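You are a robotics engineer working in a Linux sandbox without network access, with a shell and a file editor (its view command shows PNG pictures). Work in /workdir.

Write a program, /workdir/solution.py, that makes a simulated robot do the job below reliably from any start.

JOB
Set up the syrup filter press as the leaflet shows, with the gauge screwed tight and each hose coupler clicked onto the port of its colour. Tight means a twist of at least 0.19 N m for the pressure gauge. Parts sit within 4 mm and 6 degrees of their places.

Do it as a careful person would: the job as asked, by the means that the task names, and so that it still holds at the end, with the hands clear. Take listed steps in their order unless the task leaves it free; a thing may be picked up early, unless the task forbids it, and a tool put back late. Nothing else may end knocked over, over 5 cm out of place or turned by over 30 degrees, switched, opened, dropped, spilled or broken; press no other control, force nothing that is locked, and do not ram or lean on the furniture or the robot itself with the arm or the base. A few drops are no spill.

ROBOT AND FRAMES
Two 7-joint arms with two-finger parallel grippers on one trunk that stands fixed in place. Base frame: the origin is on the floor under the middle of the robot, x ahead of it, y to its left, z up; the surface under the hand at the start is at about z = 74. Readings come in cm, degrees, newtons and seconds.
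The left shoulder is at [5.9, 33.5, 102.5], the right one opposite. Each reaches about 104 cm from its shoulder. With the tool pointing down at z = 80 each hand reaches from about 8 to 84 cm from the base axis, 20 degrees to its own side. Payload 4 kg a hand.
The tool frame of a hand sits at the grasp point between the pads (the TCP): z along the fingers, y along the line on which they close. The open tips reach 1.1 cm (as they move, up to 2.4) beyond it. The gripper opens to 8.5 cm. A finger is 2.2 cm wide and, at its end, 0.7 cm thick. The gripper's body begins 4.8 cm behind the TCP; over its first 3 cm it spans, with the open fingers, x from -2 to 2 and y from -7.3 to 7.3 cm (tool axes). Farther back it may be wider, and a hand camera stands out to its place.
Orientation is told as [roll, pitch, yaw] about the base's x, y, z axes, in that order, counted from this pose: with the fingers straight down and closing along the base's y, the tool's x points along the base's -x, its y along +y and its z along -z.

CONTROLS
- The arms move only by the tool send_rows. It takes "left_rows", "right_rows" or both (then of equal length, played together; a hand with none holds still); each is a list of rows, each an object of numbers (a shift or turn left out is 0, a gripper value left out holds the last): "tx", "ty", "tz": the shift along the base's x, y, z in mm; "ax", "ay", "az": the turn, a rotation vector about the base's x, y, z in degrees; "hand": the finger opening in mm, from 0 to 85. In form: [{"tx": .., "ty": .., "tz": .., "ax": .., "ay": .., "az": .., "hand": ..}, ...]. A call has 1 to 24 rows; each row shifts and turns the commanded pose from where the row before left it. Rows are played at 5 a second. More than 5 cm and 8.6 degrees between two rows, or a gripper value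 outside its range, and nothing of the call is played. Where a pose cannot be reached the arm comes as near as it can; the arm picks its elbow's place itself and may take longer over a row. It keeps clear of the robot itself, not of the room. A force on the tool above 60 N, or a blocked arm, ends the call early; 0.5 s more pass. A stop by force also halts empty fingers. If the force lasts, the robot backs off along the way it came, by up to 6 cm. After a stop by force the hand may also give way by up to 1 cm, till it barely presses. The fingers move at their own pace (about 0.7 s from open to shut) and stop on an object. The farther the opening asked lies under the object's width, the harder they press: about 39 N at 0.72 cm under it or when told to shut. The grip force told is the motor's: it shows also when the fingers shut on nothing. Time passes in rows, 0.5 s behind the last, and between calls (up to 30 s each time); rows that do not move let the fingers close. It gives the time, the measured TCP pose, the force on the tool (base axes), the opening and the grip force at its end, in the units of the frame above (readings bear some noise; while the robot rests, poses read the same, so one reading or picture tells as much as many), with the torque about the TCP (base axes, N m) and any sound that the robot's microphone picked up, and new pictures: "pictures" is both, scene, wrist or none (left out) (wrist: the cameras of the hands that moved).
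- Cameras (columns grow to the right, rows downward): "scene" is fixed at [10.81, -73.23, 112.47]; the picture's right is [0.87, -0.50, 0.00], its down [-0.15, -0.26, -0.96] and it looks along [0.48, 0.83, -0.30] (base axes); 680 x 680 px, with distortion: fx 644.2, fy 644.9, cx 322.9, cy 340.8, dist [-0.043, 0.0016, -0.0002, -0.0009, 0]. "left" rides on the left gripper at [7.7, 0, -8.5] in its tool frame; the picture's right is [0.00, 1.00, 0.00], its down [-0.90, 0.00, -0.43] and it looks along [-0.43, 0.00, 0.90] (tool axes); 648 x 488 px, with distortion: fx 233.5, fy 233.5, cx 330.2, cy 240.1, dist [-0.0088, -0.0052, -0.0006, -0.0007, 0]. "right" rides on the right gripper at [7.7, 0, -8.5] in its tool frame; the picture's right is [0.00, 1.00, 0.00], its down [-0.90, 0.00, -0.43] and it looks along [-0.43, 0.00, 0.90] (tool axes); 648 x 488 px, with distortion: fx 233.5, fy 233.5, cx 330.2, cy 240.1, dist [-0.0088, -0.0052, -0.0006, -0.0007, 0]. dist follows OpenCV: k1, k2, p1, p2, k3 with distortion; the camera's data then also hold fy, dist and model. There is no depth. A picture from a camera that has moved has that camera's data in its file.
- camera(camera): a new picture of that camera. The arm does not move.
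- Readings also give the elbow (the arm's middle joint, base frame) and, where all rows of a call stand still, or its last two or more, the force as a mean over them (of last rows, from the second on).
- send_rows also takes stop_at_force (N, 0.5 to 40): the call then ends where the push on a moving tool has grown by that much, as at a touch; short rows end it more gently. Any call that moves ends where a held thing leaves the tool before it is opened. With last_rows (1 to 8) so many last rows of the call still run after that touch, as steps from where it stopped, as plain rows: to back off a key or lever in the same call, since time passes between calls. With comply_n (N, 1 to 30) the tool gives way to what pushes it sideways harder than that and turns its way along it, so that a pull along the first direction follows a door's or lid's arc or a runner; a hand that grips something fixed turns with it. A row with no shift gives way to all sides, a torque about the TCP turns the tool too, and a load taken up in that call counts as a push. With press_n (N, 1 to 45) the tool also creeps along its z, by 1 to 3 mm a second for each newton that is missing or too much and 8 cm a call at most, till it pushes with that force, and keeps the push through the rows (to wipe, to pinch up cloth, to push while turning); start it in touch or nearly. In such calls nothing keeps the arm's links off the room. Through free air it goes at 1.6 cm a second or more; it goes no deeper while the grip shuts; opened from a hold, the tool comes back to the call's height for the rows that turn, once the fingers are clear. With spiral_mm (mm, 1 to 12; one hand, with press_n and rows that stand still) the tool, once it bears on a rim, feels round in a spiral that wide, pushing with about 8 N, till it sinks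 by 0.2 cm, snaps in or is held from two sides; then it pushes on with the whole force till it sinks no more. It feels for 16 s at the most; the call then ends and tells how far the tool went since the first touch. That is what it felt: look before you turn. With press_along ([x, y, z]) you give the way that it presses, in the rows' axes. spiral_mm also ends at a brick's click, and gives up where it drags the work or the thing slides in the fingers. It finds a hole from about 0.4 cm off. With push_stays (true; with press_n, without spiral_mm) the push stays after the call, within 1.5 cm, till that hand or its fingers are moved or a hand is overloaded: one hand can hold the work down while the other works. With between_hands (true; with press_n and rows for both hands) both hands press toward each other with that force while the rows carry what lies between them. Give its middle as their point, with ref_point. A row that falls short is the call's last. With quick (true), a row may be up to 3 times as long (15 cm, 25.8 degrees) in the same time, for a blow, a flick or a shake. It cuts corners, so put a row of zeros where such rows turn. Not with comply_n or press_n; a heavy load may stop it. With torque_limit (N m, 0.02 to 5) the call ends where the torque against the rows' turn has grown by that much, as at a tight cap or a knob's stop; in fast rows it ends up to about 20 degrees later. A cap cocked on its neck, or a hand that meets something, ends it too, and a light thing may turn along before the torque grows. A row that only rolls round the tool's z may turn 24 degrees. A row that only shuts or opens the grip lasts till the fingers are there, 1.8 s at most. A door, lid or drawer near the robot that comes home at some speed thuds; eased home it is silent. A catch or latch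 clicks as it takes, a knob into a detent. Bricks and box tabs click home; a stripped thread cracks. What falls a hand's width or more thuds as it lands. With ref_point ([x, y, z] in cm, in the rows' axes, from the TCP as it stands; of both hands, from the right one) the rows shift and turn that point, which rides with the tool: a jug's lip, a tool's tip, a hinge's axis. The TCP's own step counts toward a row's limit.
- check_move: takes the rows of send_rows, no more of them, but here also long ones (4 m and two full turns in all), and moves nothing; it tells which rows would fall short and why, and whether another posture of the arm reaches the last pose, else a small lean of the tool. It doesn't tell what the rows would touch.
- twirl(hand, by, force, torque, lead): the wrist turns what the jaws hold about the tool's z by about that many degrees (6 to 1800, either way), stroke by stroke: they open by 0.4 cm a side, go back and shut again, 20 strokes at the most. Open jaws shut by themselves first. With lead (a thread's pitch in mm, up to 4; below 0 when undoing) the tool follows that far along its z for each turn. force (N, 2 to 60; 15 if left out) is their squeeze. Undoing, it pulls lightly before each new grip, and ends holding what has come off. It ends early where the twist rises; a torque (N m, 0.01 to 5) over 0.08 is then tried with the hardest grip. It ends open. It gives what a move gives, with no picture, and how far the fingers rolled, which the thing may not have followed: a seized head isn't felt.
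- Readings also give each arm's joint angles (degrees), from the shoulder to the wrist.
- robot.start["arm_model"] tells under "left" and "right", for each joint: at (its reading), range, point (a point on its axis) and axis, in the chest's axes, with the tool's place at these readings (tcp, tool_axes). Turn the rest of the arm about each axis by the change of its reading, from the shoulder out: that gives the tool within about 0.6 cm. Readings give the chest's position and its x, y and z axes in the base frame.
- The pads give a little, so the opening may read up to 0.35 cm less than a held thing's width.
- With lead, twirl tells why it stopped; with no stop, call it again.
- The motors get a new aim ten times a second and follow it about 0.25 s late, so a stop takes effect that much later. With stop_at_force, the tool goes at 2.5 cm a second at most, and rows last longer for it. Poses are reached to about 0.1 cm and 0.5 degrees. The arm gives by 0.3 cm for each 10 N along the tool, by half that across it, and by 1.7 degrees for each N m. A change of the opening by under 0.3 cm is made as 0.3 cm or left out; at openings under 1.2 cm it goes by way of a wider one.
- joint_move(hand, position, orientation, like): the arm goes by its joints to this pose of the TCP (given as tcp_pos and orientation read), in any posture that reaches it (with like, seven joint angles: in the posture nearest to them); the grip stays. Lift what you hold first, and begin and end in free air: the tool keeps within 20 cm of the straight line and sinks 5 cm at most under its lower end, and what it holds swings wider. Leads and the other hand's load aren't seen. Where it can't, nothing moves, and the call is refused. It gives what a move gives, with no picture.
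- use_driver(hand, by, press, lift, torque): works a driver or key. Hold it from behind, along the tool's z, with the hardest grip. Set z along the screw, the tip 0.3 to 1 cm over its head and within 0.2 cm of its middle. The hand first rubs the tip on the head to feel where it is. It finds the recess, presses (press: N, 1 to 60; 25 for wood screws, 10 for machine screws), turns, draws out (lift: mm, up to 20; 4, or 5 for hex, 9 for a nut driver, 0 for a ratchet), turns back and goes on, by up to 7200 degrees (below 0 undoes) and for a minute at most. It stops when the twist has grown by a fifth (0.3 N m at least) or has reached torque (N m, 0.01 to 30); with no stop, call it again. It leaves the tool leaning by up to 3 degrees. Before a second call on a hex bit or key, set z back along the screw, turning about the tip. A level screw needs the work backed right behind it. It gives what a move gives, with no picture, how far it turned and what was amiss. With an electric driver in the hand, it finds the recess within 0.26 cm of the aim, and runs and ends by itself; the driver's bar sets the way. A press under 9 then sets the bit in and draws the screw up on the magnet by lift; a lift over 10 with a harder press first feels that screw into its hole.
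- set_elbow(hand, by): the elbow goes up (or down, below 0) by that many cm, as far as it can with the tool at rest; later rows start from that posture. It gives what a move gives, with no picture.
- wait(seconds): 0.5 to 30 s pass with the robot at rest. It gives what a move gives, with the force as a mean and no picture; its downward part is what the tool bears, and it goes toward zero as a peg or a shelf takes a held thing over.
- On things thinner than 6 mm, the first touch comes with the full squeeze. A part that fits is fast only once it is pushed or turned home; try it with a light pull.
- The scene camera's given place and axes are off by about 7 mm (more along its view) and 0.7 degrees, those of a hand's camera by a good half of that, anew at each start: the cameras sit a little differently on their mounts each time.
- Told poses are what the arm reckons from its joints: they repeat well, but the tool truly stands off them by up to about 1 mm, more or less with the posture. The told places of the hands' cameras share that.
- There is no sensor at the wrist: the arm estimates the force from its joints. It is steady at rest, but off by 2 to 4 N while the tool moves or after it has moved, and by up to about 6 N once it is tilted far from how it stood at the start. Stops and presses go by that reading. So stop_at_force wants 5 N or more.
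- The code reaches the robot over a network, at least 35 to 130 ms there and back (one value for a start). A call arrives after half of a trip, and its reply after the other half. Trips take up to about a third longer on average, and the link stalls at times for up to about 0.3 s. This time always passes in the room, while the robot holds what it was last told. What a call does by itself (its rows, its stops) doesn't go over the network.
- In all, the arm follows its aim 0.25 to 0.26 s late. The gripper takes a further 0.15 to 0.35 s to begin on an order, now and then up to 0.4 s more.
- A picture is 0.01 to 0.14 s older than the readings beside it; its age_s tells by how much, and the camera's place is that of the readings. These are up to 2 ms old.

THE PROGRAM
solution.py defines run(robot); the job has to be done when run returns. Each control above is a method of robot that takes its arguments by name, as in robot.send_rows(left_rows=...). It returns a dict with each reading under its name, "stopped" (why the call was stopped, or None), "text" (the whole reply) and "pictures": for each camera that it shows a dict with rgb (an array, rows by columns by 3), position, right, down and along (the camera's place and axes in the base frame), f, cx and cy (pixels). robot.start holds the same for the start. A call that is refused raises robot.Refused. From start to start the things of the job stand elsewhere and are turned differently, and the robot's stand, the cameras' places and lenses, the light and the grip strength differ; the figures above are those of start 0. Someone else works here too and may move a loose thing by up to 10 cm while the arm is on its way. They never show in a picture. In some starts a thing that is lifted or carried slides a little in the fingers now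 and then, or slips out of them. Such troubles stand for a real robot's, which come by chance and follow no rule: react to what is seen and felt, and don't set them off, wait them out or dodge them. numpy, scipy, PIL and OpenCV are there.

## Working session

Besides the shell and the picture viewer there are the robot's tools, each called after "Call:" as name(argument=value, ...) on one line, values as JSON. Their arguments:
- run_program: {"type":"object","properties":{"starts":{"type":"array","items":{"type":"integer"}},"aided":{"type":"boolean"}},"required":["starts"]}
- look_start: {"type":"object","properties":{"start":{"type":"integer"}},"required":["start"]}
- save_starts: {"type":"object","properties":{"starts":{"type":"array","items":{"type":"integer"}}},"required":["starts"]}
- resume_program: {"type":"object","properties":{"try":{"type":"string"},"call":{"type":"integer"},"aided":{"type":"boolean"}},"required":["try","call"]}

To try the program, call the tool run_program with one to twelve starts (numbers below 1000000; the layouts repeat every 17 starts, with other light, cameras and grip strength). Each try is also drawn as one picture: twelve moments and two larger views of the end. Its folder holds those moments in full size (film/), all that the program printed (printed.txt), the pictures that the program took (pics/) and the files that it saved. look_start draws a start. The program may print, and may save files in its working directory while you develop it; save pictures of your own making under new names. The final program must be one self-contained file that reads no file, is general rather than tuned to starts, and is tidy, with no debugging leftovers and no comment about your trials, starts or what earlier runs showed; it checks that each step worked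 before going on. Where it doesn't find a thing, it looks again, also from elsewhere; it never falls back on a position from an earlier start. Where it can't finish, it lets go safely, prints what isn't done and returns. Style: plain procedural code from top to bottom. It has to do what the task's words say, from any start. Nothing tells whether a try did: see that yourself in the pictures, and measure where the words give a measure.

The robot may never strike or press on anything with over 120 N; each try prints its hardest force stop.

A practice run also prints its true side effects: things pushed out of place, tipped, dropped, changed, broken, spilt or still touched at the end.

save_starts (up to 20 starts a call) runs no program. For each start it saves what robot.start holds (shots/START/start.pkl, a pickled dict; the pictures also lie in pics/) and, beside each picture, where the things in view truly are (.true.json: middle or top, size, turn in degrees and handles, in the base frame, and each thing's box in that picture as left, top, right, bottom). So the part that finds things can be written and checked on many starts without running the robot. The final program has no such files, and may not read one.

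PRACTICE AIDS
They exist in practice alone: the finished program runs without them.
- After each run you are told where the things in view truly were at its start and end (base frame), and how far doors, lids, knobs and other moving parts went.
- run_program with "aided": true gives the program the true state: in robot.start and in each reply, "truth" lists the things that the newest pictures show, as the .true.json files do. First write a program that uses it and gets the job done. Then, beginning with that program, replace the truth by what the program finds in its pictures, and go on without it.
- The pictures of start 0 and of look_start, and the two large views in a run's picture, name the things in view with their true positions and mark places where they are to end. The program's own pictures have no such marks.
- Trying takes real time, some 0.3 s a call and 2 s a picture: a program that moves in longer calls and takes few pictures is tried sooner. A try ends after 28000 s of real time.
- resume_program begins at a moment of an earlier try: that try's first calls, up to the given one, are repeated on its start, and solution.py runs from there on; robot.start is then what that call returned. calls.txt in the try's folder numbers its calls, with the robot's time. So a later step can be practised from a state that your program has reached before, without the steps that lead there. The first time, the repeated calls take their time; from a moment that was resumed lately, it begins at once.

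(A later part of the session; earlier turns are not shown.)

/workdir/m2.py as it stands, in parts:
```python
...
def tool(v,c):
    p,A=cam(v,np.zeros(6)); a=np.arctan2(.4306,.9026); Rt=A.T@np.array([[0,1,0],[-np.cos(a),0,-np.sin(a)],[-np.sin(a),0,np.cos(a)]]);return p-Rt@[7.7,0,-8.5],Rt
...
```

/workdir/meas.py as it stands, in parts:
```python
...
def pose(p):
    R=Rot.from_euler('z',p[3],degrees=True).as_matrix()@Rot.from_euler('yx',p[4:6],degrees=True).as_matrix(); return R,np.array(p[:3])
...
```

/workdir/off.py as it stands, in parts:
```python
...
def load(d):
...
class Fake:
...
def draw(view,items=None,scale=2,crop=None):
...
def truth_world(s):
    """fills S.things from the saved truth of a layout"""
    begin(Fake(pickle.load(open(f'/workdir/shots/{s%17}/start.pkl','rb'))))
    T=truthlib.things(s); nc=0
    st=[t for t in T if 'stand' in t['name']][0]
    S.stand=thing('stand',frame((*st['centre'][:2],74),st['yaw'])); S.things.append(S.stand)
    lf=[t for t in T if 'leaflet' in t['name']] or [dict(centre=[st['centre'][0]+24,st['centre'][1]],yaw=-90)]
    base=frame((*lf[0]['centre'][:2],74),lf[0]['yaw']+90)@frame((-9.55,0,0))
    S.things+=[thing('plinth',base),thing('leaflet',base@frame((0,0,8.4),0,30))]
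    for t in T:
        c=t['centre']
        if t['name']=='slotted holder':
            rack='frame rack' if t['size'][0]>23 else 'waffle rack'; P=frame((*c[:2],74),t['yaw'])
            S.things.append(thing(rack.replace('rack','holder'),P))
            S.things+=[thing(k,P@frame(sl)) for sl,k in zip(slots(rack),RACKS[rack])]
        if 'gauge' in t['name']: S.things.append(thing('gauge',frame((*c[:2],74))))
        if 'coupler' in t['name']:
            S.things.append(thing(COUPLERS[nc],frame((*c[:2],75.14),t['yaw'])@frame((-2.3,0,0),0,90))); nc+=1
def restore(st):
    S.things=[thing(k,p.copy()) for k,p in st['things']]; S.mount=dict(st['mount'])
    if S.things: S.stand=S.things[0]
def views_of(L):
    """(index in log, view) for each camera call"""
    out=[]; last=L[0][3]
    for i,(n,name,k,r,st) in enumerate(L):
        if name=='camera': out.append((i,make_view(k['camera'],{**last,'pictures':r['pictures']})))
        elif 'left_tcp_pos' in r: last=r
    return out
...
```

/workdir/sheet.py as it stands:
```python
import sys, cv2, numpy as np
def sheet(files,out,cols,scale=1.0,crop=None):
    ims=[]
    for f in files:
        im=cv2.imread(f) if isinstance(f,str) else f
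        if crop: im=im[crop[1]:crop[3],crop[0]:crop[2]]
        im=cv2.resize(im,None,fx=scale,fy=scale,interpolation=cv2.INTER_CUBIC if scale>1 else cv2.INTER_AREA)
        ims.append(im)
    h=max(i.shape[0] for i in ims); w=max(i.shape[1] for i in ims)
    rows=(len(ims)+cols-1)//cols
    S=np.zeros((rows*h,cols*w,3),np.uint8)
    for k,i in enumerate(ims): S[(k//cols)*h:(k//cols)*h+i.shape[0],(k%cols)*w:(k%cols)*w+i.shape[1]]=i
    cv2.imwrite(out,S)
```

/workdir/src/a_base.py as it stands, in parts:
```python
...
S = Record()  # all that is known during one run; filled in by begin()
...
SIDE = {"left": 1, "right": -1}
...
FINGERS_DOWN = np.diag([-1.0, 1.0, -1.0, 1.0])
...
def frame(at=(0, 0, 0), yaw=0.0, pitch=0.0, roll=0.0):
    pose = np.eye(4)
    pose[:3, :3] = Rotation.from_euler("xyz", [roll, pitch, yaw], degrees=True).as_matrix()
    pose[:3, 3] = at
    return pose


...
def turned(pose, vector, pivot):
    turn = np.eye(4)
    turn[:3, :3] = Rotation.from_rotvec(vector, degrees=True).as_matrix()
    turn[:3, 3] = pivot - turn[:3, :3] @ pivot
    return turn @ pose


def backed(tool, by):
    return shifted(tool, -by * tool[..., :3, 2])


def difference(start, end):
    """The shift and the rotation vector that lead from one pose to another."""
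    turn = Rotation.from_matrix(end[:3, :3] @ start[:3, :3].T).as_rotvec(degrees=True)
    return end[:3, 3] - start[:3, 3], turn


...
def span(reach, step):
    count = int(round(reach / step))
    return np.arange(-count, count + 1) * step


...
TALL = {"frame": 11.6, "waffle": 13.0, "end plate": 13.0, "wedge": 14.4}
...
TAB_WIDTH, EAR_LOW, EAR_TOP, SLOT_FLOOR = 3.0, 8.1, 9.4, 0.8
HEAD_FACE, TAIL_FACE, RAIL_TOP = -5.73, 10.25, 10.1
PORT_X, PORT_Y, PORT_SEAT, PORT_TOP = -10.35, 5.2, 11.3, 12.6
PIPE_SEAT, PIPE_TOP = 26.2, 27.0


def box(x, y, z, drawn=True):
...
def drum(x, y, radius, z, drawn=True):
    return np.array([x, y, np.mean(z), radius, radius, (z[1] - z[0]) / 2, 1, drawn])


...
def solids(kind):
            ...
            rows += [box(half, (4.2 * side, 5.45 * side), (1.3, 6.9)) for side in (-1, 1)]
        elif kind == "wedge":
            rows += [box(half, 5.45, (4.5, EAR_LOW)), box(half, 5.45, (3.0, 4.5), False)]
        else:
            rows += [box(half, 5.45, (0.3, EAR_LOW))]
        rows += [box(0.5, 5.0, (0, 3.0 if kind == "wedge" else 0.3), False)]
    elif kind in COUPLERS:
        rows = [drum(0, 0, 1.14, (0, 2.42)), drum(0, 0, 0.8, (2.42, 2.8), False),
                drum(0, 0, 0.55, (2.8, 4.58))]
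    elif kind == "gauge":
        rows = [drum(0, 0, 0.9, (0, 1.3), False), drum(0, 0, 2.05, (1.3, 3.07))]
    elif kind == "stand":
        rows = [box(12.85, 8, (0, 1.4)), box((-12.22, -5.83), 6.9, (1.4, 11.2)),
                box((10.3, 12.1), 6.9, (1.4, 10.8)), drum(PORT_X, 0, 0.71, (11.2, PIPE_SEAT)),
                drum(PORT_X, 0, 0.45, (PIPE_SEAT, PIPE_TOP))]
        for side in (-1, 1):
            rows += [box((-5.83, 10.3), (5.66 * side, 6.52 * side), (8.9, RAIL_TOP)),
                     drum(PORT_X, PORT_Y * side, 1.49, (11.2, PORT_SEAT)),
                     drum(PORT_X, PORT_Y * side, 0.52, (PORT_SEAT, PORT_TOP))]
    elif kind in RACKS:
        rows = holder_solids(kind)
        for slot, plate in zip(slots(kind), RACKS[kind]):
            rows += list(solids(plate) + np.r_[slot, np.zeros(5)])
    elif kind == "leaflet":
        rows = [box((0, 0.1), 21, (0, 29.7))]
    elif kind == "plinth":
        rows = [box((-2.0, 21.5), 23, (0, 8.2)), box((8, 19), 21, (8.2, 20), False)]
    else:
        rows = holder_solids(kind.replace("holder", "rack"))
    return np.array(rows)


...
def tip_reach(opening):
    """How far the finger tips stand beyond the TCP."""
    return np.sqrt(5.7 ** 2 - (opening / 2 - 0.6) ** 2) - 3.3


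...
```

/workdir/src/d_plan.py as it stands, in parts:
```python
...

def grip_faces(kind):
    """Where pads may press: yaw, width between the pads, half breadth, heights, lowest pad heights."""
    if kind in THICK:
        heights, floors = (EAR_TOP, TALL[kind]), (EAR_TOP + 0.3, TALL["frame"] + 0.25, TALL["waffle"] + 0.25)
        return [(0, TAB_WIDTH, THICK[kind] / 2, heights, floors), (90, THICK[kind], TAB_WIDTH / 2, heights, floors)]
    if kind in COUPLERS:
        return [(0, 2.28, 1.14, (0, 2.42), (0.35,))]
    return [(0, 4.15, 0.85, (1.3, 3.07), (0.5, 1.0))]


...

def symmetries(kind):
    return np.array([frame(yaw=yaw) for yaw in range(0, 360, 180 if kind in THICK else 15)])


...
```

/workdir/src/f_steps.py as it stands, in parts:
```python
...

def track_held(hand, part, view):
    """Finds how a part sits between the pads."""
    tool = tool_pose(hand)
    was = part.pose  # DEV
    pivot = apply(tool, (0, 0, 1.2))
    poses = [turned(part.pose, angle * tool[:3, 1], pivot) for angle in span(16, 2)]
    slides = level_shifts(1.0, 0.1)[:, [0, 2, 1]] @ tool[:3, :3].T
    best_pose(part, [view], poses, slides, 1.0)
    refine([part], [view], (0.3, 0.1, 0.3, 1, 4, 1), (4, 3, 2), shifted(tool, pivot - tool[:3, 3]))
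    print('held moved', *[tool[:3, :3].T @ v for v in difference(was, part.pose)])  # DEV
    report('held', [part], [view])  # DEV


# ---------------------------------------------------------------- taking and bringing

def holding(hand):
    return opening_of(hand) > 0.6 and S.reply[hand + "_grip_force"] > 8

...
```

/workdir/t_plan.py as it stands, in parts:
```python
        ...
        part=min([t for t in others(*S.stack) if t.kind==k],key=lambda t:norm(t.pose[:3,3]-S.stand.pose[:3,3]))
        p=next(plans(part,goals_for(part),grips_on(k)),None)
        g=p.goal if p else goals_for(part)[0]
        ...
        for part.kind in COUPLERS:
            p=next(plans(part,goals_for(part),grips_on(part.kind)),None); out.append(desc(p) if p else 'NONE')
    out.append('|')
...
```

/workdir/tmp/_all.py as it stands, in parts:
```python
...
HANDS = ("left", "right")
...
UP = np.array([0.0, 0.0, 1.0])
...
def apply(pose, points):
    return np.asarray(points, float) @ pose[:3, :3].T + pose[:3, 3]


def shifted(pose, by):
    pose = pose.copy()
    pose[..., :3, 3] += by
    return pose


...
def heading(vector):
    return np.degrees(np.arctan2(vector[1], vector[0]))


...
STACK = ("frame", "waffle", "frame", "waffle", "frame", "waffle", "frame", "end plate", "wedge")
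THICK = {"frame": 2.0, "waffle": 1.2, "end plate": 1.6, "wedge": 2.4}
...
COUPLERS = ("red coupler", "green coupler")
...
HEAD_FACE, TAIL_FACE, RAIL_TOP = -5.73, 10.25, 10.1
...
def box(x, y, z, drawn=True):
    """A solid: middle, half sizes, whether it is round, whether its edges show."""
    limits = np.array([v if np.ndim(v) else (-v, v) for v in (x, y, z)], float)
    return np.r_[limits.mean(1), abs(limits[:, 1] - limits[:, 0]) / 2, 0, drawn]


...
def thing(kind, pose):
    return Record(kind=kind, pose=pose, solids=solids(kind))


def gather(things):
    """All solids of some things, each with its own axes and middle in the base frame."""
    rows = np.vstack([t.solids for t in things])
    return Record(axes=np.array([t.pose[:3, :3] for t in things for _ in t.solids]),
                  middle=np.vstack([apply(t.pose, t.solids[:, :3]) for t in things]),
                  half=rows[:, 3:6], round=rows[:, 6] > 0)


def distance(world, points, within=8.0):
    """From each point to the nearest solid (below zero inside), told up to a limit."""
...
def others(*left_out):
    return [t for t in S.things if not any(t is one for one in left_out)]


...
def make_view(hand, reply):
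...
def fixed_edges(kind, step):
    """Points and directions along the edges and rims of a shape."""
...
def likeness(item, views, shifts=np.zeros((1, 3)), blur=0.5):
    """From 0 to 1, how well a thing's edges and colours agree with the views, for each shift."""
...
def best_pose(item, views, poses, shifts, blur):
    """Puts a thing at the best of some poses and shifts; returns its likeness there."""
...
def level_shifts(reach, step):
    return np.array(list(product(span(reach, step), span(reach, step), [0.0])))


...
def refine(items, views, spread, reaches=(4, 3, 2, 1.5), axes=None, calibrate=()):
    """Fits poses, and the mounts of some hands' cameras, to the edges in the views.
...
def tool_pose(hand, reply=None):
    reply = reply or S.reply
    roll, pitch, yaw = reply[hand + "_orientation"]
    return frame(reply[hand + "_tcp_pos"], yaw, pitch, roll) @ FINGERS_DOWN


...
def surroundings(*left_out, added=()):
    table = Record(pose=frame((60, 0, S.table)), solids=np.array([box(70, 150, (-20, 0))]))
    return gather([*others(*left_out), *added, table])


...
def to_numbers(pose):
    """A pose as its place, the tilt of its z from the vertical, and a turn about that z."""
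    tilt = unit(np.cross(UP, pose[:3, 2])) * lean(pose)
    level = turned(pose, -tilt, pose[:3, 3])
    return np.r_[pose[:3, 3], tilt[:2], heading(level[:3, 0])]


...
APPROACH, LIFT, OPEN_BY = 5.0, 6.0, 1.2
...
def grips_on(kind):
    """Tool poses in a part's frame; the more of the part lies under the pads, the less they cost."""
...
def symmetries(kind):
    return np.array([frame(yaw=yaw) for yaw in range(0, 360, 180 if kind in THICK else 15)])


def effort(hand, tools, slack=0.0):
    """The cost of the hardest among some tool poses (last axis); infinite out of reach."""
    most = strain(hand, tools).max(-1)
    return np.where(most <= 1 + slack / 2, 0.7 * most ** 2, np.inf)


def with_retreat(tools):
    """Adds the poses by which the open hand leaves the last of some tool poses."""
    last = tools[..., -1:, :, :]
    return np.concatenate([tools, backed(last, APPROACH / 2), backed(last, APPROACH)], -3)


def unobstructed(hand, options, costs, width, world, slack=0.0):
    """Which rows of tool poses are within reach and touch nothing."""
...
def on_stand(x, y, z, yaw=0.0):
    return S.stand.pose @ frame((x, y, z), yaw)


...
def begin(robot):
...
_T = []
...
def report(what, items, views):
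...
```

View /workdir/tmp/s.png

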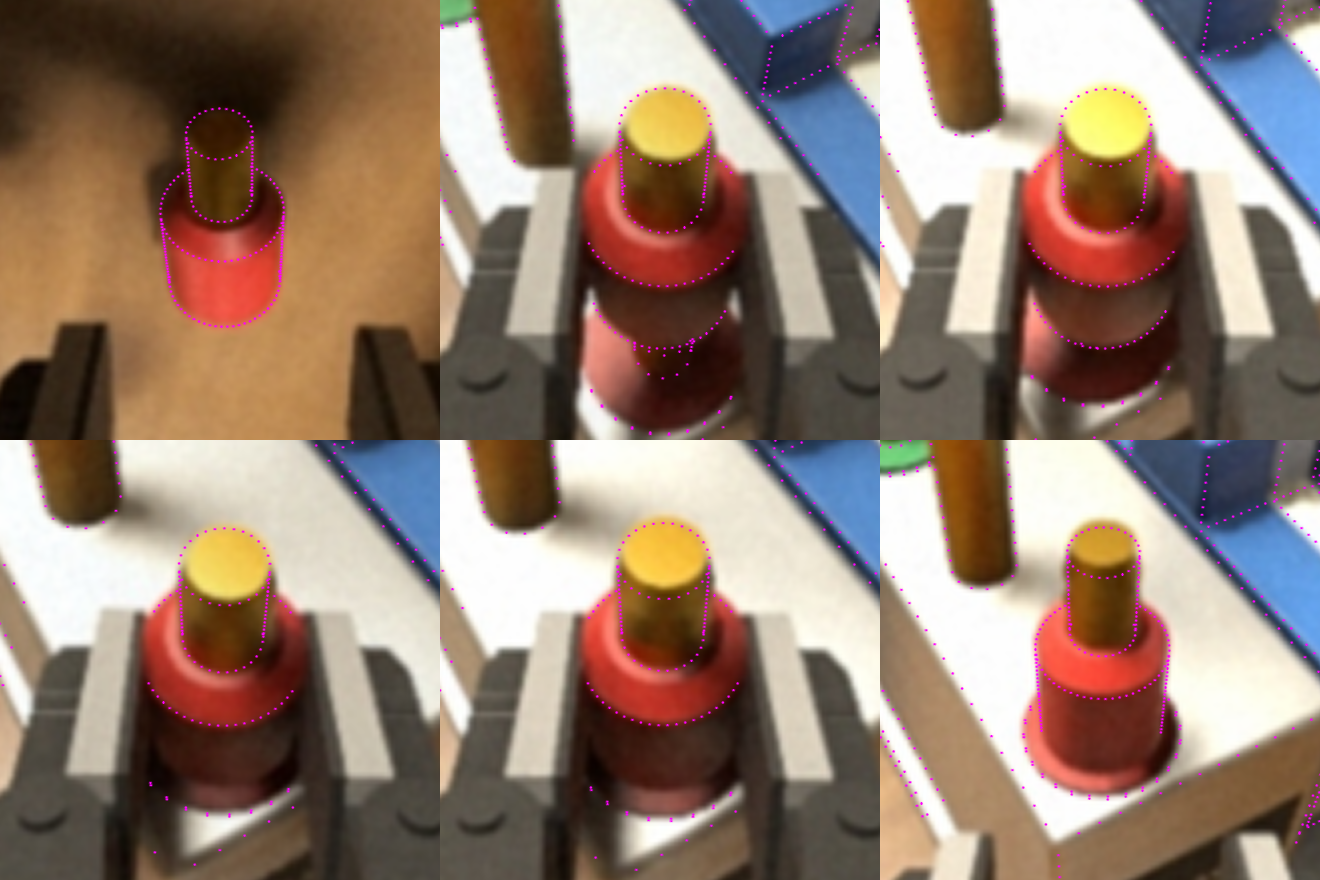

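```bash
cd /workdir
python - <<'EOF'
p='src/a_base.py'; s=open(p).read()
s=s.replace("drum(0, 0, 0.55, (2.8, 4.58))]","drum(0, 0, 0.59, (2.8, 3.7)), drum(0, 0, 0.51, (3.7, 4.6))]").replace("-10.35, 5.2, 11.3, 12.6","-10.35, 5.2, 11.4, 12.6")
open(p,'w').write(s)
p='src/f_steps.py'; s=open(p).read()
a=s.index("def track_held"); b=s.index("# ---------------------------------------------------------------- taking")
s=s[:a]+'''def track_held(hand, part, view):
    """Finds how a part sits between the pads: as it was taken, unless it has clearly slid."""
    pads = tool_pose(hand) @ frame((0, 0, 1.2))
    was = part.pose  # DEV
    poses = [turned(part.pose, angle * pads[:3, 1], pads[:3, 3]) for angle in span(18, 2)]
    refine([part], [view], (0.1, 0.1, 0.1, 0.7, 1.5, 0.7), (4, 3, 2), pads)
    as_taken, score = part.pose, likeness(part, [view])[0]
    best_pose(part, [view], poses, level_shifts(1.0, 0.1)[:, [0, 2, 1]] @ pads[:3, :3].T, 1.0)
    refine([part], [view], (0.5, 0.1, 0.5, 0.7, 4, 0.7), (4, 3, 2, 2), pads)
    print('held scores', score.round(2), likeness(part, [view])[0].round(2), *[pads[:3, :3].T @ v for v in difference(was, part.pose)])  # DEV
    if likeness(part, [view])[0] < 1.08 * score:
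        part.pose = as_taken
    print('held moved', *[pads[:3, :3].T @ v for v in difference(was, part.pose)])  # DEV
    report('held', [part], [view])  # DEV


'''+s[b:]
open(p,'w').write(s)
EOF
cat > truthlib.py <<'EOF'
import json,glob,pickle,os,numpy as np
def things(s):
    T={}
    for d in glob.glob('/workdir/shots/*'):
        if int(d.split('/')[-1])%17==s%17:
            for f in glob.glob(d+'/pics/*.true.json'):
                for t in json.load(open(f))['things']: T[(t['name'],tuple(t['centre']))]=t
    for d in glob.glob('/workdir/runs/*/log.pkl'):
        if int(d.split('/')[-2].split('start')[1])%17==s%17:
            f=open(d,'rb')
            try:
                for i in range(7):
                    r=pickle.load(f)[3]
                    if i==0 and r['clock']>0: break
                    for t in r.get('truth') or []: T[(t['name'],tuple(t['centre']))]=t
            except Exception: pass
    out=[]
    for t in T.values():
        if not any(o['name']==t['name'] and np.linalg.norm(np.subtract(o['centre'],t['centre']))<1 for o in out): out.append(t)
    return out
EOF
sed -i 's/,grips_on(k))/)/; s/,grips_on(part.kind))/)/' t_plan.py
python - <<'EOF'
from off import *
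L=load('009_start0'); begin(Fake(L[0][3])); V=dict(views_of(L)); ims=[]
for i in (20,22,24,33):
    restore(L[i][4]); v=V[i]; it=S.things[-3]; _T[:]=L[i][3]['truth']
    refine([it],[v],(1,1,1,3,3,0),(4,3,2,2,1.5)); report('free',[it],[v])
EOF
python t_plan.py $(seq 0 16)
```

```text
0 lW-10:0.4 rW-0:0.8 lW-0:0.5 rW-0:0.7 lW-0:0.5 rW-0:0.6 lW-0:0.6 lW20:0.5 rW-0:0.2 | rW60:1.1 lW60:1.7 rW80:1.4 NONE | rW30:0.8 3
1 lW-10:0.5 rW-0:0.6 lW-0:0.5 rW-0:0.6 lW-0:0.5 rW-0:0.6 lW-0:0.5 lW-0:0.5 rW-0:0.2 | lW-70:1.2 lW-70:1.2 lW-70:1.3 lW-70:1.3 | rW30:0.7 3
2 lW-10:0.5 rW-0:0.7 lW-0:0.5 rW-0:0.7 lW-0:0.5 rW-0:0.6 lW-0:0.5 lW-0:0.5 rW-0:0.2 | rW60:1.1 rW50:1.1 rW70:1.2 lW80:1.5 | rW30:0.8 2
3 lW-10:0.4 rW-0:0.7 lW-0:0.5 rW-0:0.7 lW-0:0.5 rW-0:0.6 lW-0:0.5 lW-0:0.5 rW-0:0.2 | lW-90:1.3 NONE lW-60:1.2 lW-70:1.2 | lW-0:0.7 4Traceback (most recent call last):
  File "<stdin>", line 4, in <module>
NameError: name '_T' is not defined
Traceback (most recent call last):
  File "/workdir/t_plan.py", line 9, in <module>
    part=min([t for t in others(*S.stack) if t.kind==k],key=lambda t:norm(t.pose[:3,3]-S.stand.pose[:3,3]))
ValueError: min() iterable argument is empty
```

```bash
cd /workdir && sed -i 's/\b_T\b/TRUTH/g' src/y_dev.py devtail.py && python - <<'EOF'
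p='off.py'; s=open(p).read()
s=s.replace('''        if t['name']=='slotted holder':
            rack='frame rack' if t['size'][0]>23 else 'waffle rack'; P=frame((*c[:2],74),t['yaw'])''','''        if t['name'] in ('end plate','closing wedge'):
            rack='frame rack' if t['name']=='end plate' else 'waffle rack'; P=frame((*c[:2],74),t['yaw'])@frame((10 if rack=='frame rack' else -7.5,0,0))''')
open(p,'w').write(s)
EOF
python - <<'EOF'
from off import *
L=load('009_start0'); begin(Fake(L[0][3])); V=dict(views_of(L)); ims=[]
for i in (20,22,24,33):
    restore(L[i][4]); v=V[i]; it=S.things[-3]; TRUTH[:]=L[i][3]['truth']
    refine([it],[v],(1,1,1,3,3,0),(4,3,2,2,1.5)); report('free',[it],[v])
EOF
python t_plan.py $(seq 4 16)
```

```text
free red coupler [ 48.87  13.76  90.93  -0.77   0.12 -24.77] like 0.22 err [-0.03 -0.04  0.03] true yaw 155.0 tilt 0
free red coupler [ 48.65  13.68  89.64  -0.15  -0.86 -24.74] like 0.26 err [-0.05 -0.02 -0.06] true yaw 155.0 tilt 1
free red coupler [ 48.72  13.73  87.78  -0.71  -0.71 -24.77] like 0.37 err [-0.08  0.03 -0.02] true yaw 155.0 tilt 1
free red coupler [ 48.85  13.7   87.64  -0.36   0.19 -24.76] like 0.57 err [ 0.05  0.   -0.06] true yaw 155.0 tilt 0
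4 lT20g4:1.7 rT20g2:1.3 lT10g2:1.5 NONE lW20:1.4 rT20g2:2.1 lW40:1.3 lW-70:1.4 rT30:1.6 | NONE rW60:1.1 NONE rW70:1.0 | lW40:0.9 3
5 lW-10:0.5 rW-0:0.7 lW-0:0.5 rW-0:0.6 lW-0:0.5 rW-0:0.6 lW-0:0.6 lW-20:0.5 rW-0:0.2 | lW-70:1.3 lW-70:1.3 NONE NONE | lW20:0.8 4
6 lW-10:0.5 rW-0:0.7 lW-0:0.5 rW-0:0.7 lW-0:0.5 rW-0:0.7 lW-0:0.6 lW-0:0.5 rW-0:0.2 | NONE NONE lW-70:1.4 lW-80:1.2 | lW-0:0.7 5
7 rT60:1.0 rW40g2:1.4 lT20g2:1.5 rT20g2:1.5 NONE rW50g2:1.4 NONE lW30:1.2 rW50:0.5 | NONE NONE lW-80:1.8 NONE | lW30:0.8 4
8 lW-10:0.4 rW-0:0.7 lW-0:0.5 rW-0:0.8 lW-0:0.5 rW20:0.7 lW-0:0.5 lW-0:0.4 rW20:0.4 | rW50:1.2 lW-60:1.3 NONE lW-80:1.8 | rW30:0.8 4
9 lW-10:0.6 rW-0:0.7 lW-10:0.7 rW-0:0.6 lW-0:0.5 rW-0:0.7 lW-0:0.5 lW-0:0.5 rW-0:0.3 | rW50:1.2 rW50:1.4 rW50:1.2 rW50:1.4 | lW-20:0.9 3
10 lW-10:0.5 rW-0:0.6 lW-0:0.5 rW-0:0.7 lW-0:0.5 rW-0:0.7 lW-0:0.5 lW-0:0.5 rW-0:0.3 | NONE NONE NONE lW60:2.2 | lW-0:0.8 2
11 lW-10:0.5 lW-0:0.9 lW-0:0.5 rW10:0.9 lW-0:0.5 rW-0:0.7 lW-0:0.5 lW-0:0.5 rW-0:0.3 | NONE NONE lW-70:1.2 rW50:1.2 | rW10:0.8 6
12 lT50:1.0 rT20g2:1.3 lT20g2:1.6 rW40g2:1.3 NONE rW70:1.2 lW30g2:1.7 lW40:1.8 rW50:0.6 | NONE NONE NONE NONE | lW30:0.8 5
13 lW-10:0.5 rW-0:0.6 lW-0:0.5 rW-0:0.7 lW-0:0.5 rW20:0.7 lW-0:0.5 lW-0:0.5 lW20:0.4 | lW-50:1.3 lW-50:1.3 NONE lW80:1.9 | rW20:0.8 2
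14 lW-10:0.6 rW-0:0.8 lW-0:0.5 rW-0:0.7 lW-0:0.5 rW-0:0.7 lW-0:0.5 lW-0:0.5 rW-0:0.2 | NONE NONE NONE NONE | rW30:0.8 4
15 lW-10:0.5 rW-0:0.6 lW-0:0.5 rW-0:0.7 lW-0:0.5 rW-0:0.7 lW-0:0.5 lW-0:0.5 rW-0:0.3 | NONE rW-90:1.8 rW-70:1.4 rW-70:1.4 | rW-0:0.7 2
16 lW30:0.6 lW-0:0.6 lW-0:0.6 lW-0:0.6 lW10:0.6 lW-0:0.6 lW20:0.7 lW30:0.7 lW-0:0.2 | NONE NONE NONE NONE | lW-40:1.0 3
```

```bash
cd /workdir && cat > t_pick.py <<'EOF'
from off import *
ims=[]
for s in map(int,sys.argv[1:]):
    truth_world(s)
    x=HEAD_FACE
    for k in STACK:
        part=[t for t in others(*S.stack) if t.kind==k][0]; part.pose=on_stand(x+THICK[k]/2,0,2); x+=THICK[k]; S.stack.append(part)
    for part in [t for t in S.things if t.kind in COUPLERS]:
        world=surroundings(part); res={}
        for hand in HANDS:
            for g in grips_on(part.kind):
                keys=with_retreat(np.array([shifted(part.pose,LIFT*UP),part.pose])@symmetries(part.kind)[:,None]@g.tool)
                ok=unobstructed(hand,keys,effort(hand,keys),g.width,world)
                if len(ok): res.setdefault(hand[0],set()).add(int(round(np.degrees(np.arctan2(-g.tool[0,2],-g.tool[2,2])))))
        print(s,apply(part.pose,(0,0,2.3))[:2],round(heading(part.pose[:3,2])),{h:sorted(v) for h,v in res.items()})
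    X,Y=np.meshgrid(np.arange(95,25,-0.25),S.stand.pose[1,3]+np.arange(55,-55,-0.25),indexing='ij'); im=np.full((*X.shape,3),255,np.uint8)
    for z,c in ((75.1,150),(78,110),(84.5,60)):
        im[(distance(gather(S.things),np.c_[X.ravel(),Y.ravel(),np.full(X.size,z)])<0).reshape(X.shape)]=c
    cv2.putText(im,str(s),(5,25),0,1,(0,0,255),2); im[-1]=0; im[:,-1]=0; ims.append(im)
sheet(ims,'tmp/s.png',4)
EOF
python t_pick.py 0 3 4 5 6 7 8 10 11 12 13 14 15 16
```

```text
0 [39.5  0.8] 104 {'l': [-90, -80, 60, 80, 90], 'r': [-90, -80, -70, -60, -50, -40, 60, 70, 80, 90]}
0 [ 45.7 -26.5] -92 {'l': [-90, 90], 'r': [-90, -80, 80, 90]}
3 [ 43.9 -15.5] 47 {'l': [-90]}
3 [ 37. -27.] 64 {'l': [-90, -80, -70, -60, -50, 60, 70, 80, 90], 'r': [-80, 60, 70, 80]}
4 [ 56.4 -36.9] -94 {'r': [-90, -80, -70, -60, -50, -40, -30, 50, 60, 70, 80, 90]}
4 [ 57.8 -21.8] 133 {'l': [-80, -70, -60], 'r': [-90, -80, -70, -60, -50, -40, 50, 60, 70, 80, 90]}
5 [ 28.6 -19.8] 180 {'l': [-80, -70, -60, 60, 70, 80, 90]}
5 [ 51.6 -23. ] 175 {}
6 [ 56.  -15.5] 97 {}
6 [ 39.8 -20.6] 102 {'l': [-90, -80, -70, -50, 70], 'r': [-90, -80, -70, -60, 70, 80, 90]}
7 [56.2 -2. ] -48 {}
7 [ 57.6 -10.6] 24 {'l': [-90, -80]}
8 [ 32.  -13.6] 18 {'l': [-90, -80, -70, -60, 60, 70, 80, 90], 'r': [50, 60, 70, 80, 90]}
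8 [30.2  1.2] 55 {'l': [-90, -80]}
10 [ 32.1 -42. ] 175 {}
10 [ 26.2 -21.7] 146 {'l': [-90, -80, -70, -60, 60, 70, 80, 90]}
11 [ 48.5 -15.4] 111 {}
11 [ 26.2 -22.3] 39 {'l': [-90, -80, -70, -60, -50, 50, 60, 70, 80, 90], 'r': [50, 60, 70, 80]}
12 [ 80.8 -17.3] 86 {}
12 [55.  -2.5] -44 {}
13 [ 50.3 -39.6] 148 {'l': [-60, -50, 60], 'r': [-90, -80, 60, 80]}
13 [ 31.7 -28.4] -124 {'l': [-90, -80, 80, 90]}
14 [ 50.9 -10.6] -24 {}
14 [38.3 -1.8] 74 {}
15 [ 46.6 -52.7] 163 {'r': [-90, -80]}
15 [30.7  2.2] 176 {'l': [-80, -70, 60, 70, 80, 90], 'r': [-80, -70, -60, 60, 70, 80, 90]}
16 [39.7 28.6] 9 {'l': [90], 'r': [-90, 90]}
16 [57.7 26.8] -113 {}
```

View /workdir/tmp/s.png

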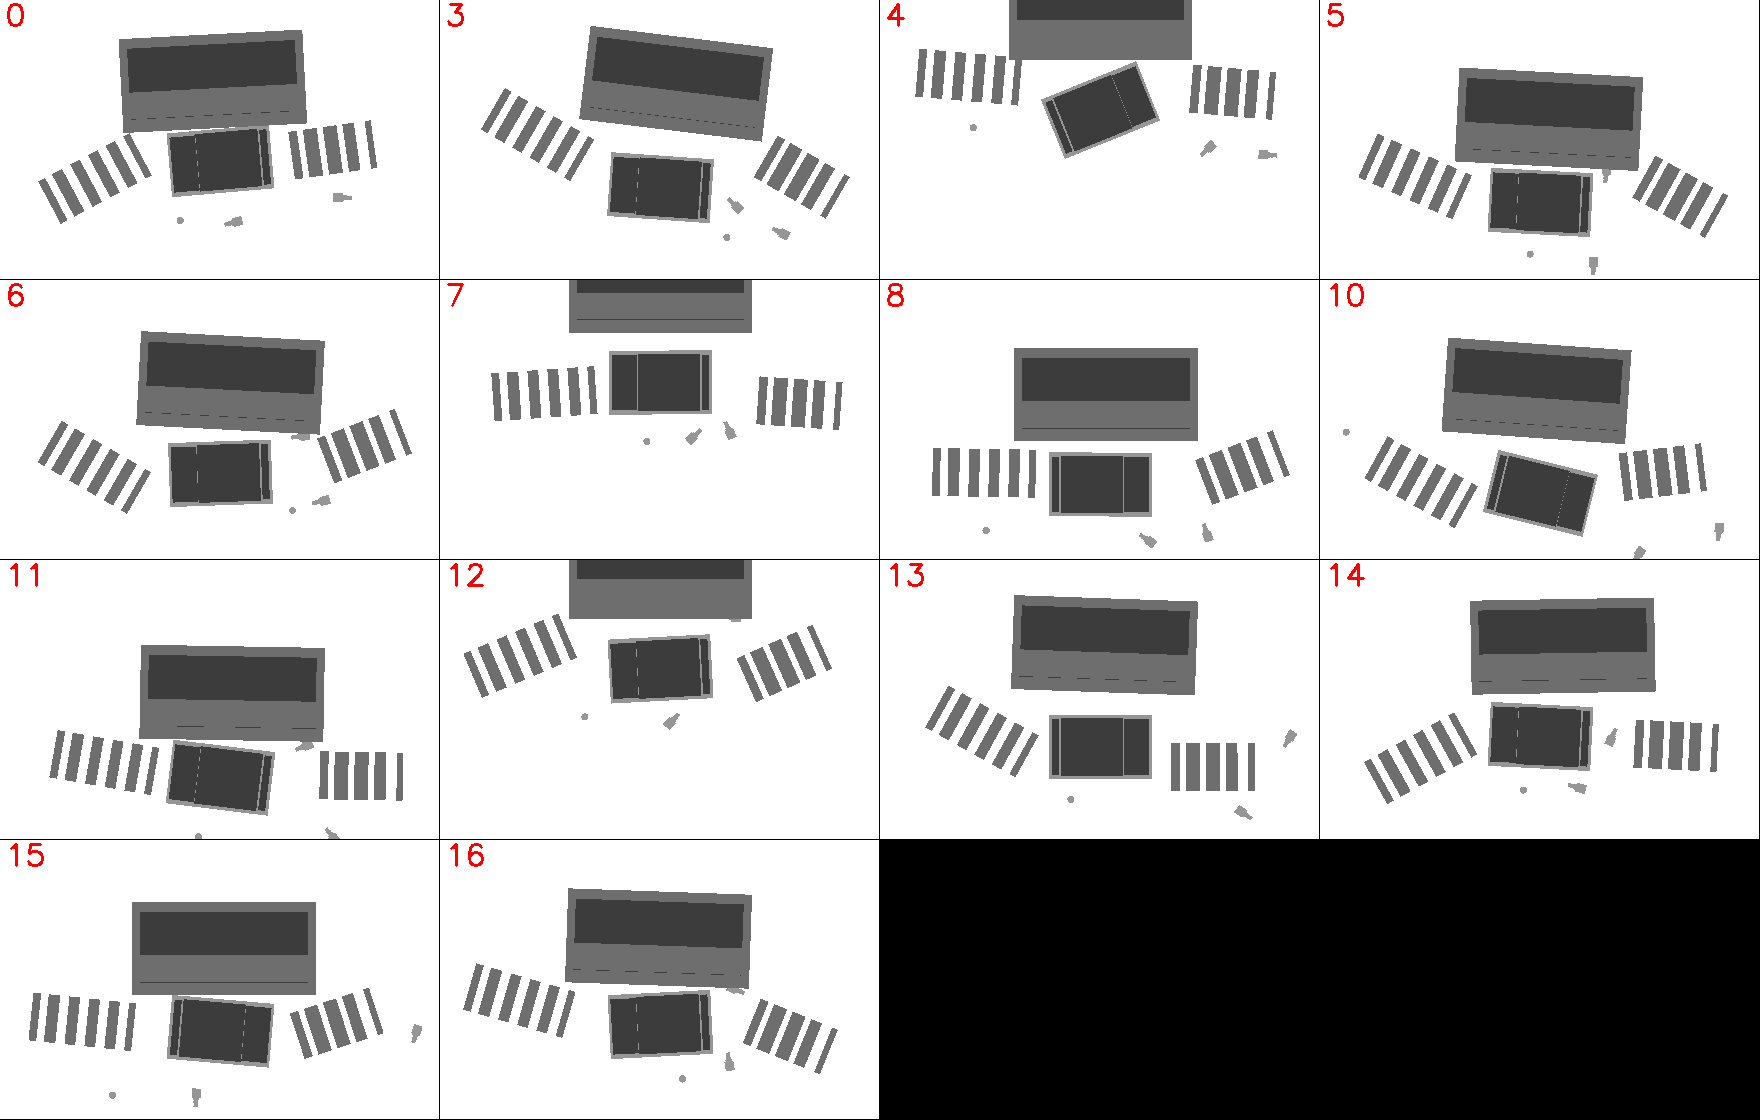

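```bash
cd /workdir && sed -i 's/rows = \[box((-2.0, 21.5), 23, (0, 8.2)), box((8, 19), 21, (8.2, 20), False)\]/rows = [box((-2.0, 21.5), 23, (0, 8.0)), box((8, 19), 21, (8.0, 20), False)]/' src/a_base.py && python - <<'EOF'
from off import *
ims=[]
for d,idx in (('007_start0',(6,11,20)),('007_start4',(6,20))):
    L=load(d); begin(Fake(L[0][3])); V=dict(views_of(L))
    for i in idx:
        restore(L[-1][4]); v=V[i]; pl=S.things[4]
        ims.append(draw(v,S.things[3:5],scale=2,crop=(apply(pl.pose,(0,22*SIDE[v.hand],5)),250)))
L=load('006_start16'); ims.append(cv2.resize(L[6][3]['pictures']['right']['rgb'][150:317,170:337,::-1],(500,500),interpolation=cv2.INTER_CUBIC))
sheet(ims,'tmp/s.png',3)
EOF
```

```text
(no output)
```

View /workdir/tmp/s.png

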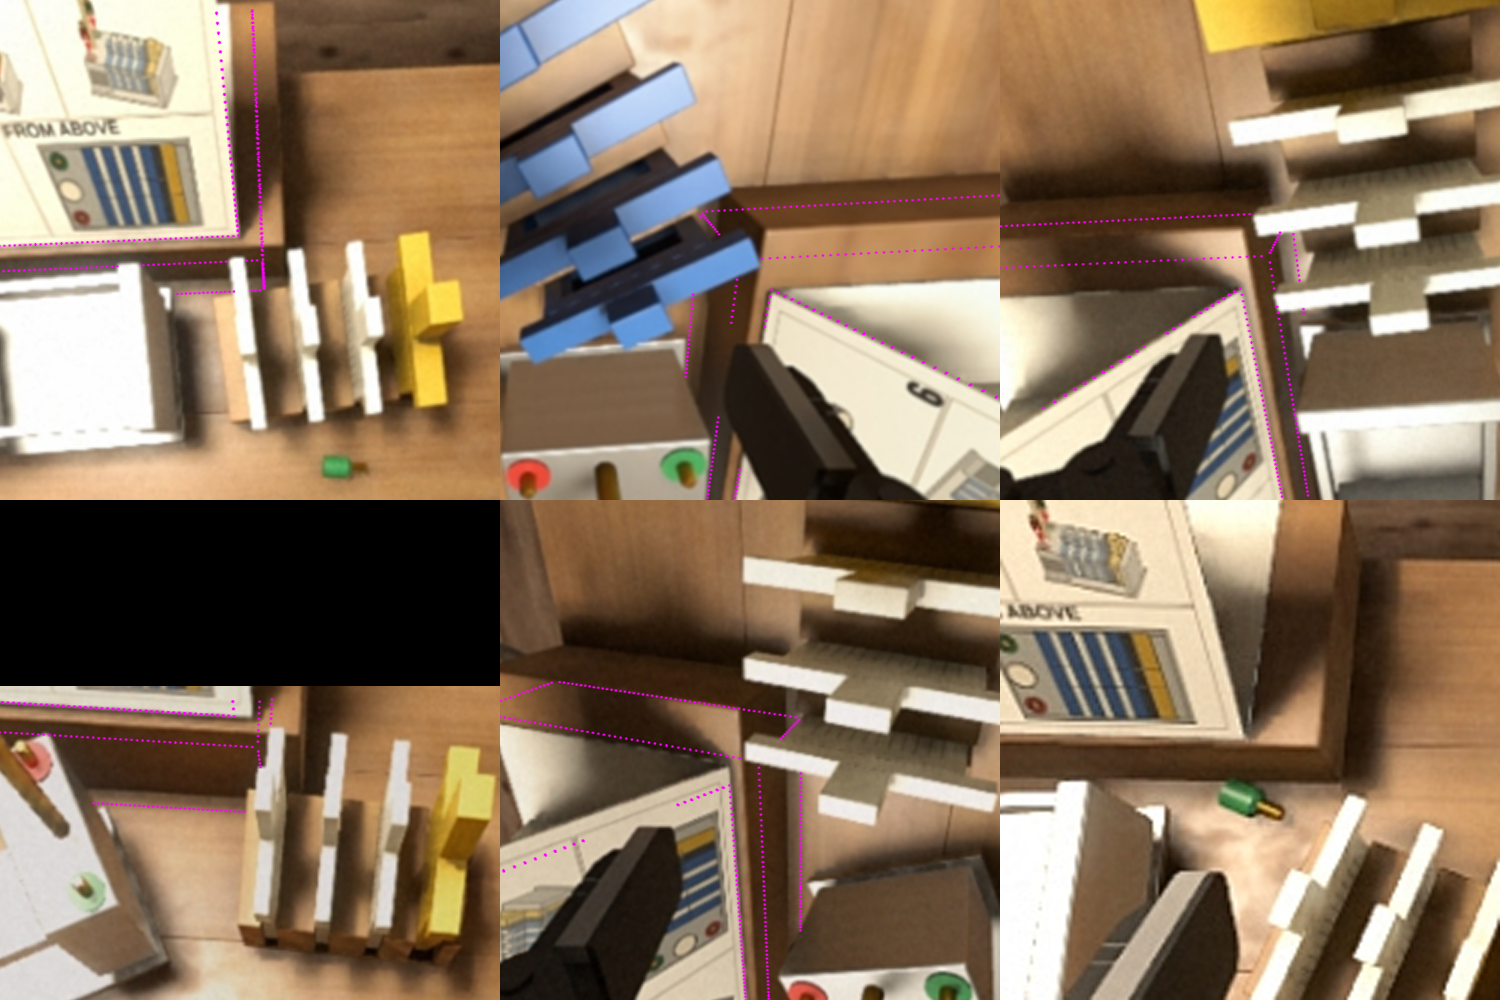

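```bash
cd /workdir && python - <<'EOF'
import off
from off import *
L=load('007_start0'); begin(Fake(L[0][3])); V=[v for _,v in views_of(L)]+[make_view(h,L[0][3]) for h in HANDS]
restore(L[-1][4]); lf=S.things[3]
refine([lf],V,(.5,.5,.5,0.01,1,1),(5,3,2,1.5)); print(to_numbers(lf.pose),likeness(lf,V))
orig=off.solids; P=dict(front=-0.6,half=25,top=8.0,back=21.5,y=0,w=21,h=29.7)
def sc(P,which):
    off.solids=lambda k: np.array([box((P['front'],P['back']),(P['y']-P['half'],P['y']+P['half']),(0,P['top']))]) if k=='plinth' else np.array([box((0,.1),P['w'],(0,P['h']))]) if k=='leaflet' else orig(k)
    fixed_edges.cache_clear(); S.things[4]=thing('plinth',frame((*lf.pose[:2,3],74),heading(lf.pose[:3,0]))); S.things[3]=thing('leaflet',lf.pose)
    return likeness(S.things[which],V)[0]
for _ in range(2):
    for k in P:
        r=[(sc({**P,k:P[k]+d},3 if k in 'wh' else 4),P[k]+d) for d in span(2.5 if k=='back' else 0.8,0.1)]; P[k]=round(float(max(r)[1]),2)
    print(P,sc(P,4),sc(P,3))
L=load('007_start4'); begin(Fake(L[0][3])); V=[v for _,v in views_of(L)]+[make_view(h,L[0][3]) for h in HANDS]
restore(L[-1][4]); lf=S.things[3]
for use in (V[:2],V[-2:],V): print(likeness(lf,use,np.outer(span(3,.5),[0,1,0]),2.0))
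EOF
```

```text
[64.97  5.42 82.6  -1.63 29.69  3.12] [0.86]
{'front': -0.7, 'half': 24.8, 'top': 8.0, 'back': 19.7, 'y': 0.0, 'w': 21.0, 'h': 30.0} 0.6924132439065718 0.8571873496374742
{'front': -0.7, 'half': 24.9, 'top': 8.0, 'back': 19.7, 'y': 0.0, 'w': 21.0, 'h': 30.7} 0.6938732756260717 0.8572895448835681
[0.52 0.57 0.6  0.62 0.63 0.64 0.64 0.64 0.63 0.62 0.62 0.61 0.6 ]
[0.51 0.52 0.53 0.55 0.55 0.55 0.55 0.54 0.53 0.52 0.52 0.51 0.5 ]
[0.4  0.46 0.49 0.57 0.54 0.52 0.47 0.45 0.46 0.46 0.45 0.44 0.42]
```

```bash
cd /workdir && python - <<'EOF'
p='src/a_base.py'; s=open(p).read()
s=s.replace("rows = [box((-2.0, 21.5), 23, (0, 8.0)), box((8, 19), 21, (8.0, 20), False)]","rows = [box((-0.7, 19.7), 24.9, (0, 8.0)), box((8, 19), 21, (8.0, 20), False)]")
s=s.replace("rows = [box((0, 0.1), 21, (0, 29.7))]","rows = [box((0, 0.1), 21, (0, 30.0))]")
s=s.replace("PIPE_SEAT, PIPE_TOP = 26.2, 27.0","PIPE_SEAT, PIPE_TOP = 26.2, 27.0\nCOUPLER_RADIUS, COUPLER_LENGTH = 1.14, 4.6\nLEAFLET_ON_PLINTH = frame((0, 0, 8.55), pitch=29.8)")
open(p,'w').write(s)
p='off.py'; s=open(p).read()
s=s.replace("frame((-9.55,0,0))","frame((-9.63,0,0))").replace("base@frame((0,0,8.4),0,30)","base@LEAFLET_ON_PLINTH").replace("st['centre'][0]+24","st['centre'][0]+25.5")
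open(p,'w').write(s)
p='src/d_plan.py'; s=open(p).read()
a=s.index("def grip_faces"); b=s.index("def symmetries")
s=s[:a]+'''def side_grips(yaw, width, half, heights, floors, overhangs, most_tilt, breadth=None):
    """Grips across a width; the more of the gripped face lies under the pads, the less they cost.

    The face reaches half to either side and over some heights. The pads end at a floor
    height and overhang the edge of the face that is farther from the hand.
    """
    breadth = breadth or half
    face = np.array(list(product(np.linspace(-breadth, breadth, 15), [0], np.linspace(*heights, 25))))
    for tilt, floor, overhang in product(span(most_tilt, 10), floors, overhangs):
        sine, cosine = np.sin(np.radians(tilt)), np.cos(np.radians(tilt))
        for side in {np.sign(tilt) or 1, np.sign(tilt) or -1}:
            tips = frame((side * (1.1 * abs(cosine) - half - overhang), 0, floor + 1.1 * abs(sine)), 0, tilt)
            x, _, z = apply(inv(tips), face).T
            covered = (abs(x) < 1.1) & (z > 0) & (z < 3.7)
            area = covered.mean() * 2 * breadth * np.ptp(heights)
            if area > 0.9:
                cost = 1.2 / area + 0.3 * abs(x[covered].mean()) + yaw / 225 + ((tilt - 10) / 130) ** 2
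                tool = backed(frame(yaw=yaw) @ tips @ FINGERS_DOWN, tip_reach(width))
                yield Record(tool=tool, width=width, cost=cost)


def end_grips():
    """Grips on a coupler from end to end, for one that lies along a wall."""
    for flip, depth, aside in product((0, 180), (0.8, 0.45), (-0.45, 0, 0.45)):
        tips = frame((-depth, aside, COUPLER_LENGTH / 2), pitch=90) @ frame(yaw=90 + flip)
        tool = backed(tips @ FINGERS_DOWN, tip_reach(COUPLER_LENGTH))
        yield Record(tool=tool, width=COUPLER_LENGTH, cost=2.4 - 0.5 * depth + 0.3 * abs(aside))


@lru_cache(None)
def grips_on(kind):
    """The tool poses, in a part's frame, by which it can be held."""
    if kind in THICK:
        floors = (EAR_TOP + 0.3, TALL["frame"] + 0.25, TALL["waffle"] + 0.25)
        common = (EAR_TOP, TALL[kind]), floors, (-0.25, 0.25, 0.75, 1.25, 1.75), 90
        return [*side_grips(0, TAB_WIDTH, THICK[kind] / 2, *common),
                *side_grips(90, THICK[kind], TAB_WIDTH / 2, *common)]
    if kind in COUPLERS:
        return [*side_grips(0, 2 * COUPLER_RADIUS, COUPLER_RADIUS, (0, 2.42), (0.3,), (-0.25, -0.8), 140, 0.5),
                *end_grips()]
    return list(side_grips(0, 4.15, 0.85, (1.3, 3.07), (0.5, 1.0), (0.25, 0.5, 0.8), 70, 0.5))


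'''+s[b:]
open(p,'w').write(s)
p='t_pick.py'; s=open(p).read()
s=s.replace("add(int(round(np.degrees(np.arctan2(-g.tool[0,2],-g.tool[2,2])))))","add(999 if g.width>4 else int(round(np.degrees(np.arctan2(-g.tool[0,2],-g.tool[2,2])))))").replace("{h:sorted(v) for h,v in res.items()}","{h:(sorted(v) if len(v)<6 else len(v)) for h,v in res.items()}")
open(p,'w').write(s)
EOF
python t_pick.py 0 3 4 5 6 7 8 10 11 12 13 14 15 16
```

```text
0 [39.5  0.8] 104 {'l': 8, 'r': 15}
0 [ 45.7 -26.5] -92 {'l': 7, 'r': 11}
3 [ 43.9 -15.5] 47 {'l': 10, 'r': [-110, 110, 999]}
3 [ 37. -27.] 64 {'l': 14, 'r': 8}
4 [ 56.4 -36.9] -94 {'l': [130, 140], 'r': 21}
4 [ 57.8 -21.8] 133 {'l': [-80, -70, -60], 'r': 16}
5 [ 28.6 -19.8] 180 {'l': 11, 'r': 6}
5 [ 51.6 -23. ] 175 {}
6 [ 56.  -15.5] 97 {}
6 [ 39.8 -20.6] 102 {'l': 8, 'r': 11}
7 [56.2 -2. ] -48 {'l': 6, 'r': 13}
7 [ 57.6 -10.6] 24 {'l': 12, 'r': [-110, -100, 100, 110, 999]}
8 [ 32.  -13.6] 18 {'l': 15, 'r': 10}
8 [30.2  1.2] 55 {'l': 11, 'r': 8}
10 [ 32.1 -42. ] 175 {'l': [-80, -70, 70, 80, 999], 'r': 9}
10 [ 26.2 -21.7] 146 {'l': 13, 'r': 12}
11 [ 48.5 -15.4] 111 {}
11 [ 26.2 -22.3] 39 {'l': 17, 'r': 6}
12 [ 80.8 -17.3] 86 {}
12 [55.  -2.5] -44 {'l': [-110, 90, 100, 110, 999], 'r': 13}
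13 [ 50.3 -39.6] 148 {'l': [-60, -50, 60], 'r': 14}
13 [ 31.7 -28.4] -124 {'l': 11, 'r': [-110, -100, 999]}
14 [ 50.9 -10.6] -24 {'l': [999], 'r': [999]}
14 [38.3 -1.8] 74 {'l': 7, 'r': [-120, 999]}
15 [ 46.6 -52.7] 163 {'r': 10}
15 [30.7  2.2] 176 {'l': 8, 'r': 9}
16 [39.7 28.6] 9 {'l': [-100, 80, 90, 100, 999], 'r': 11}
16 [57.7 26.8] -113 {}
```

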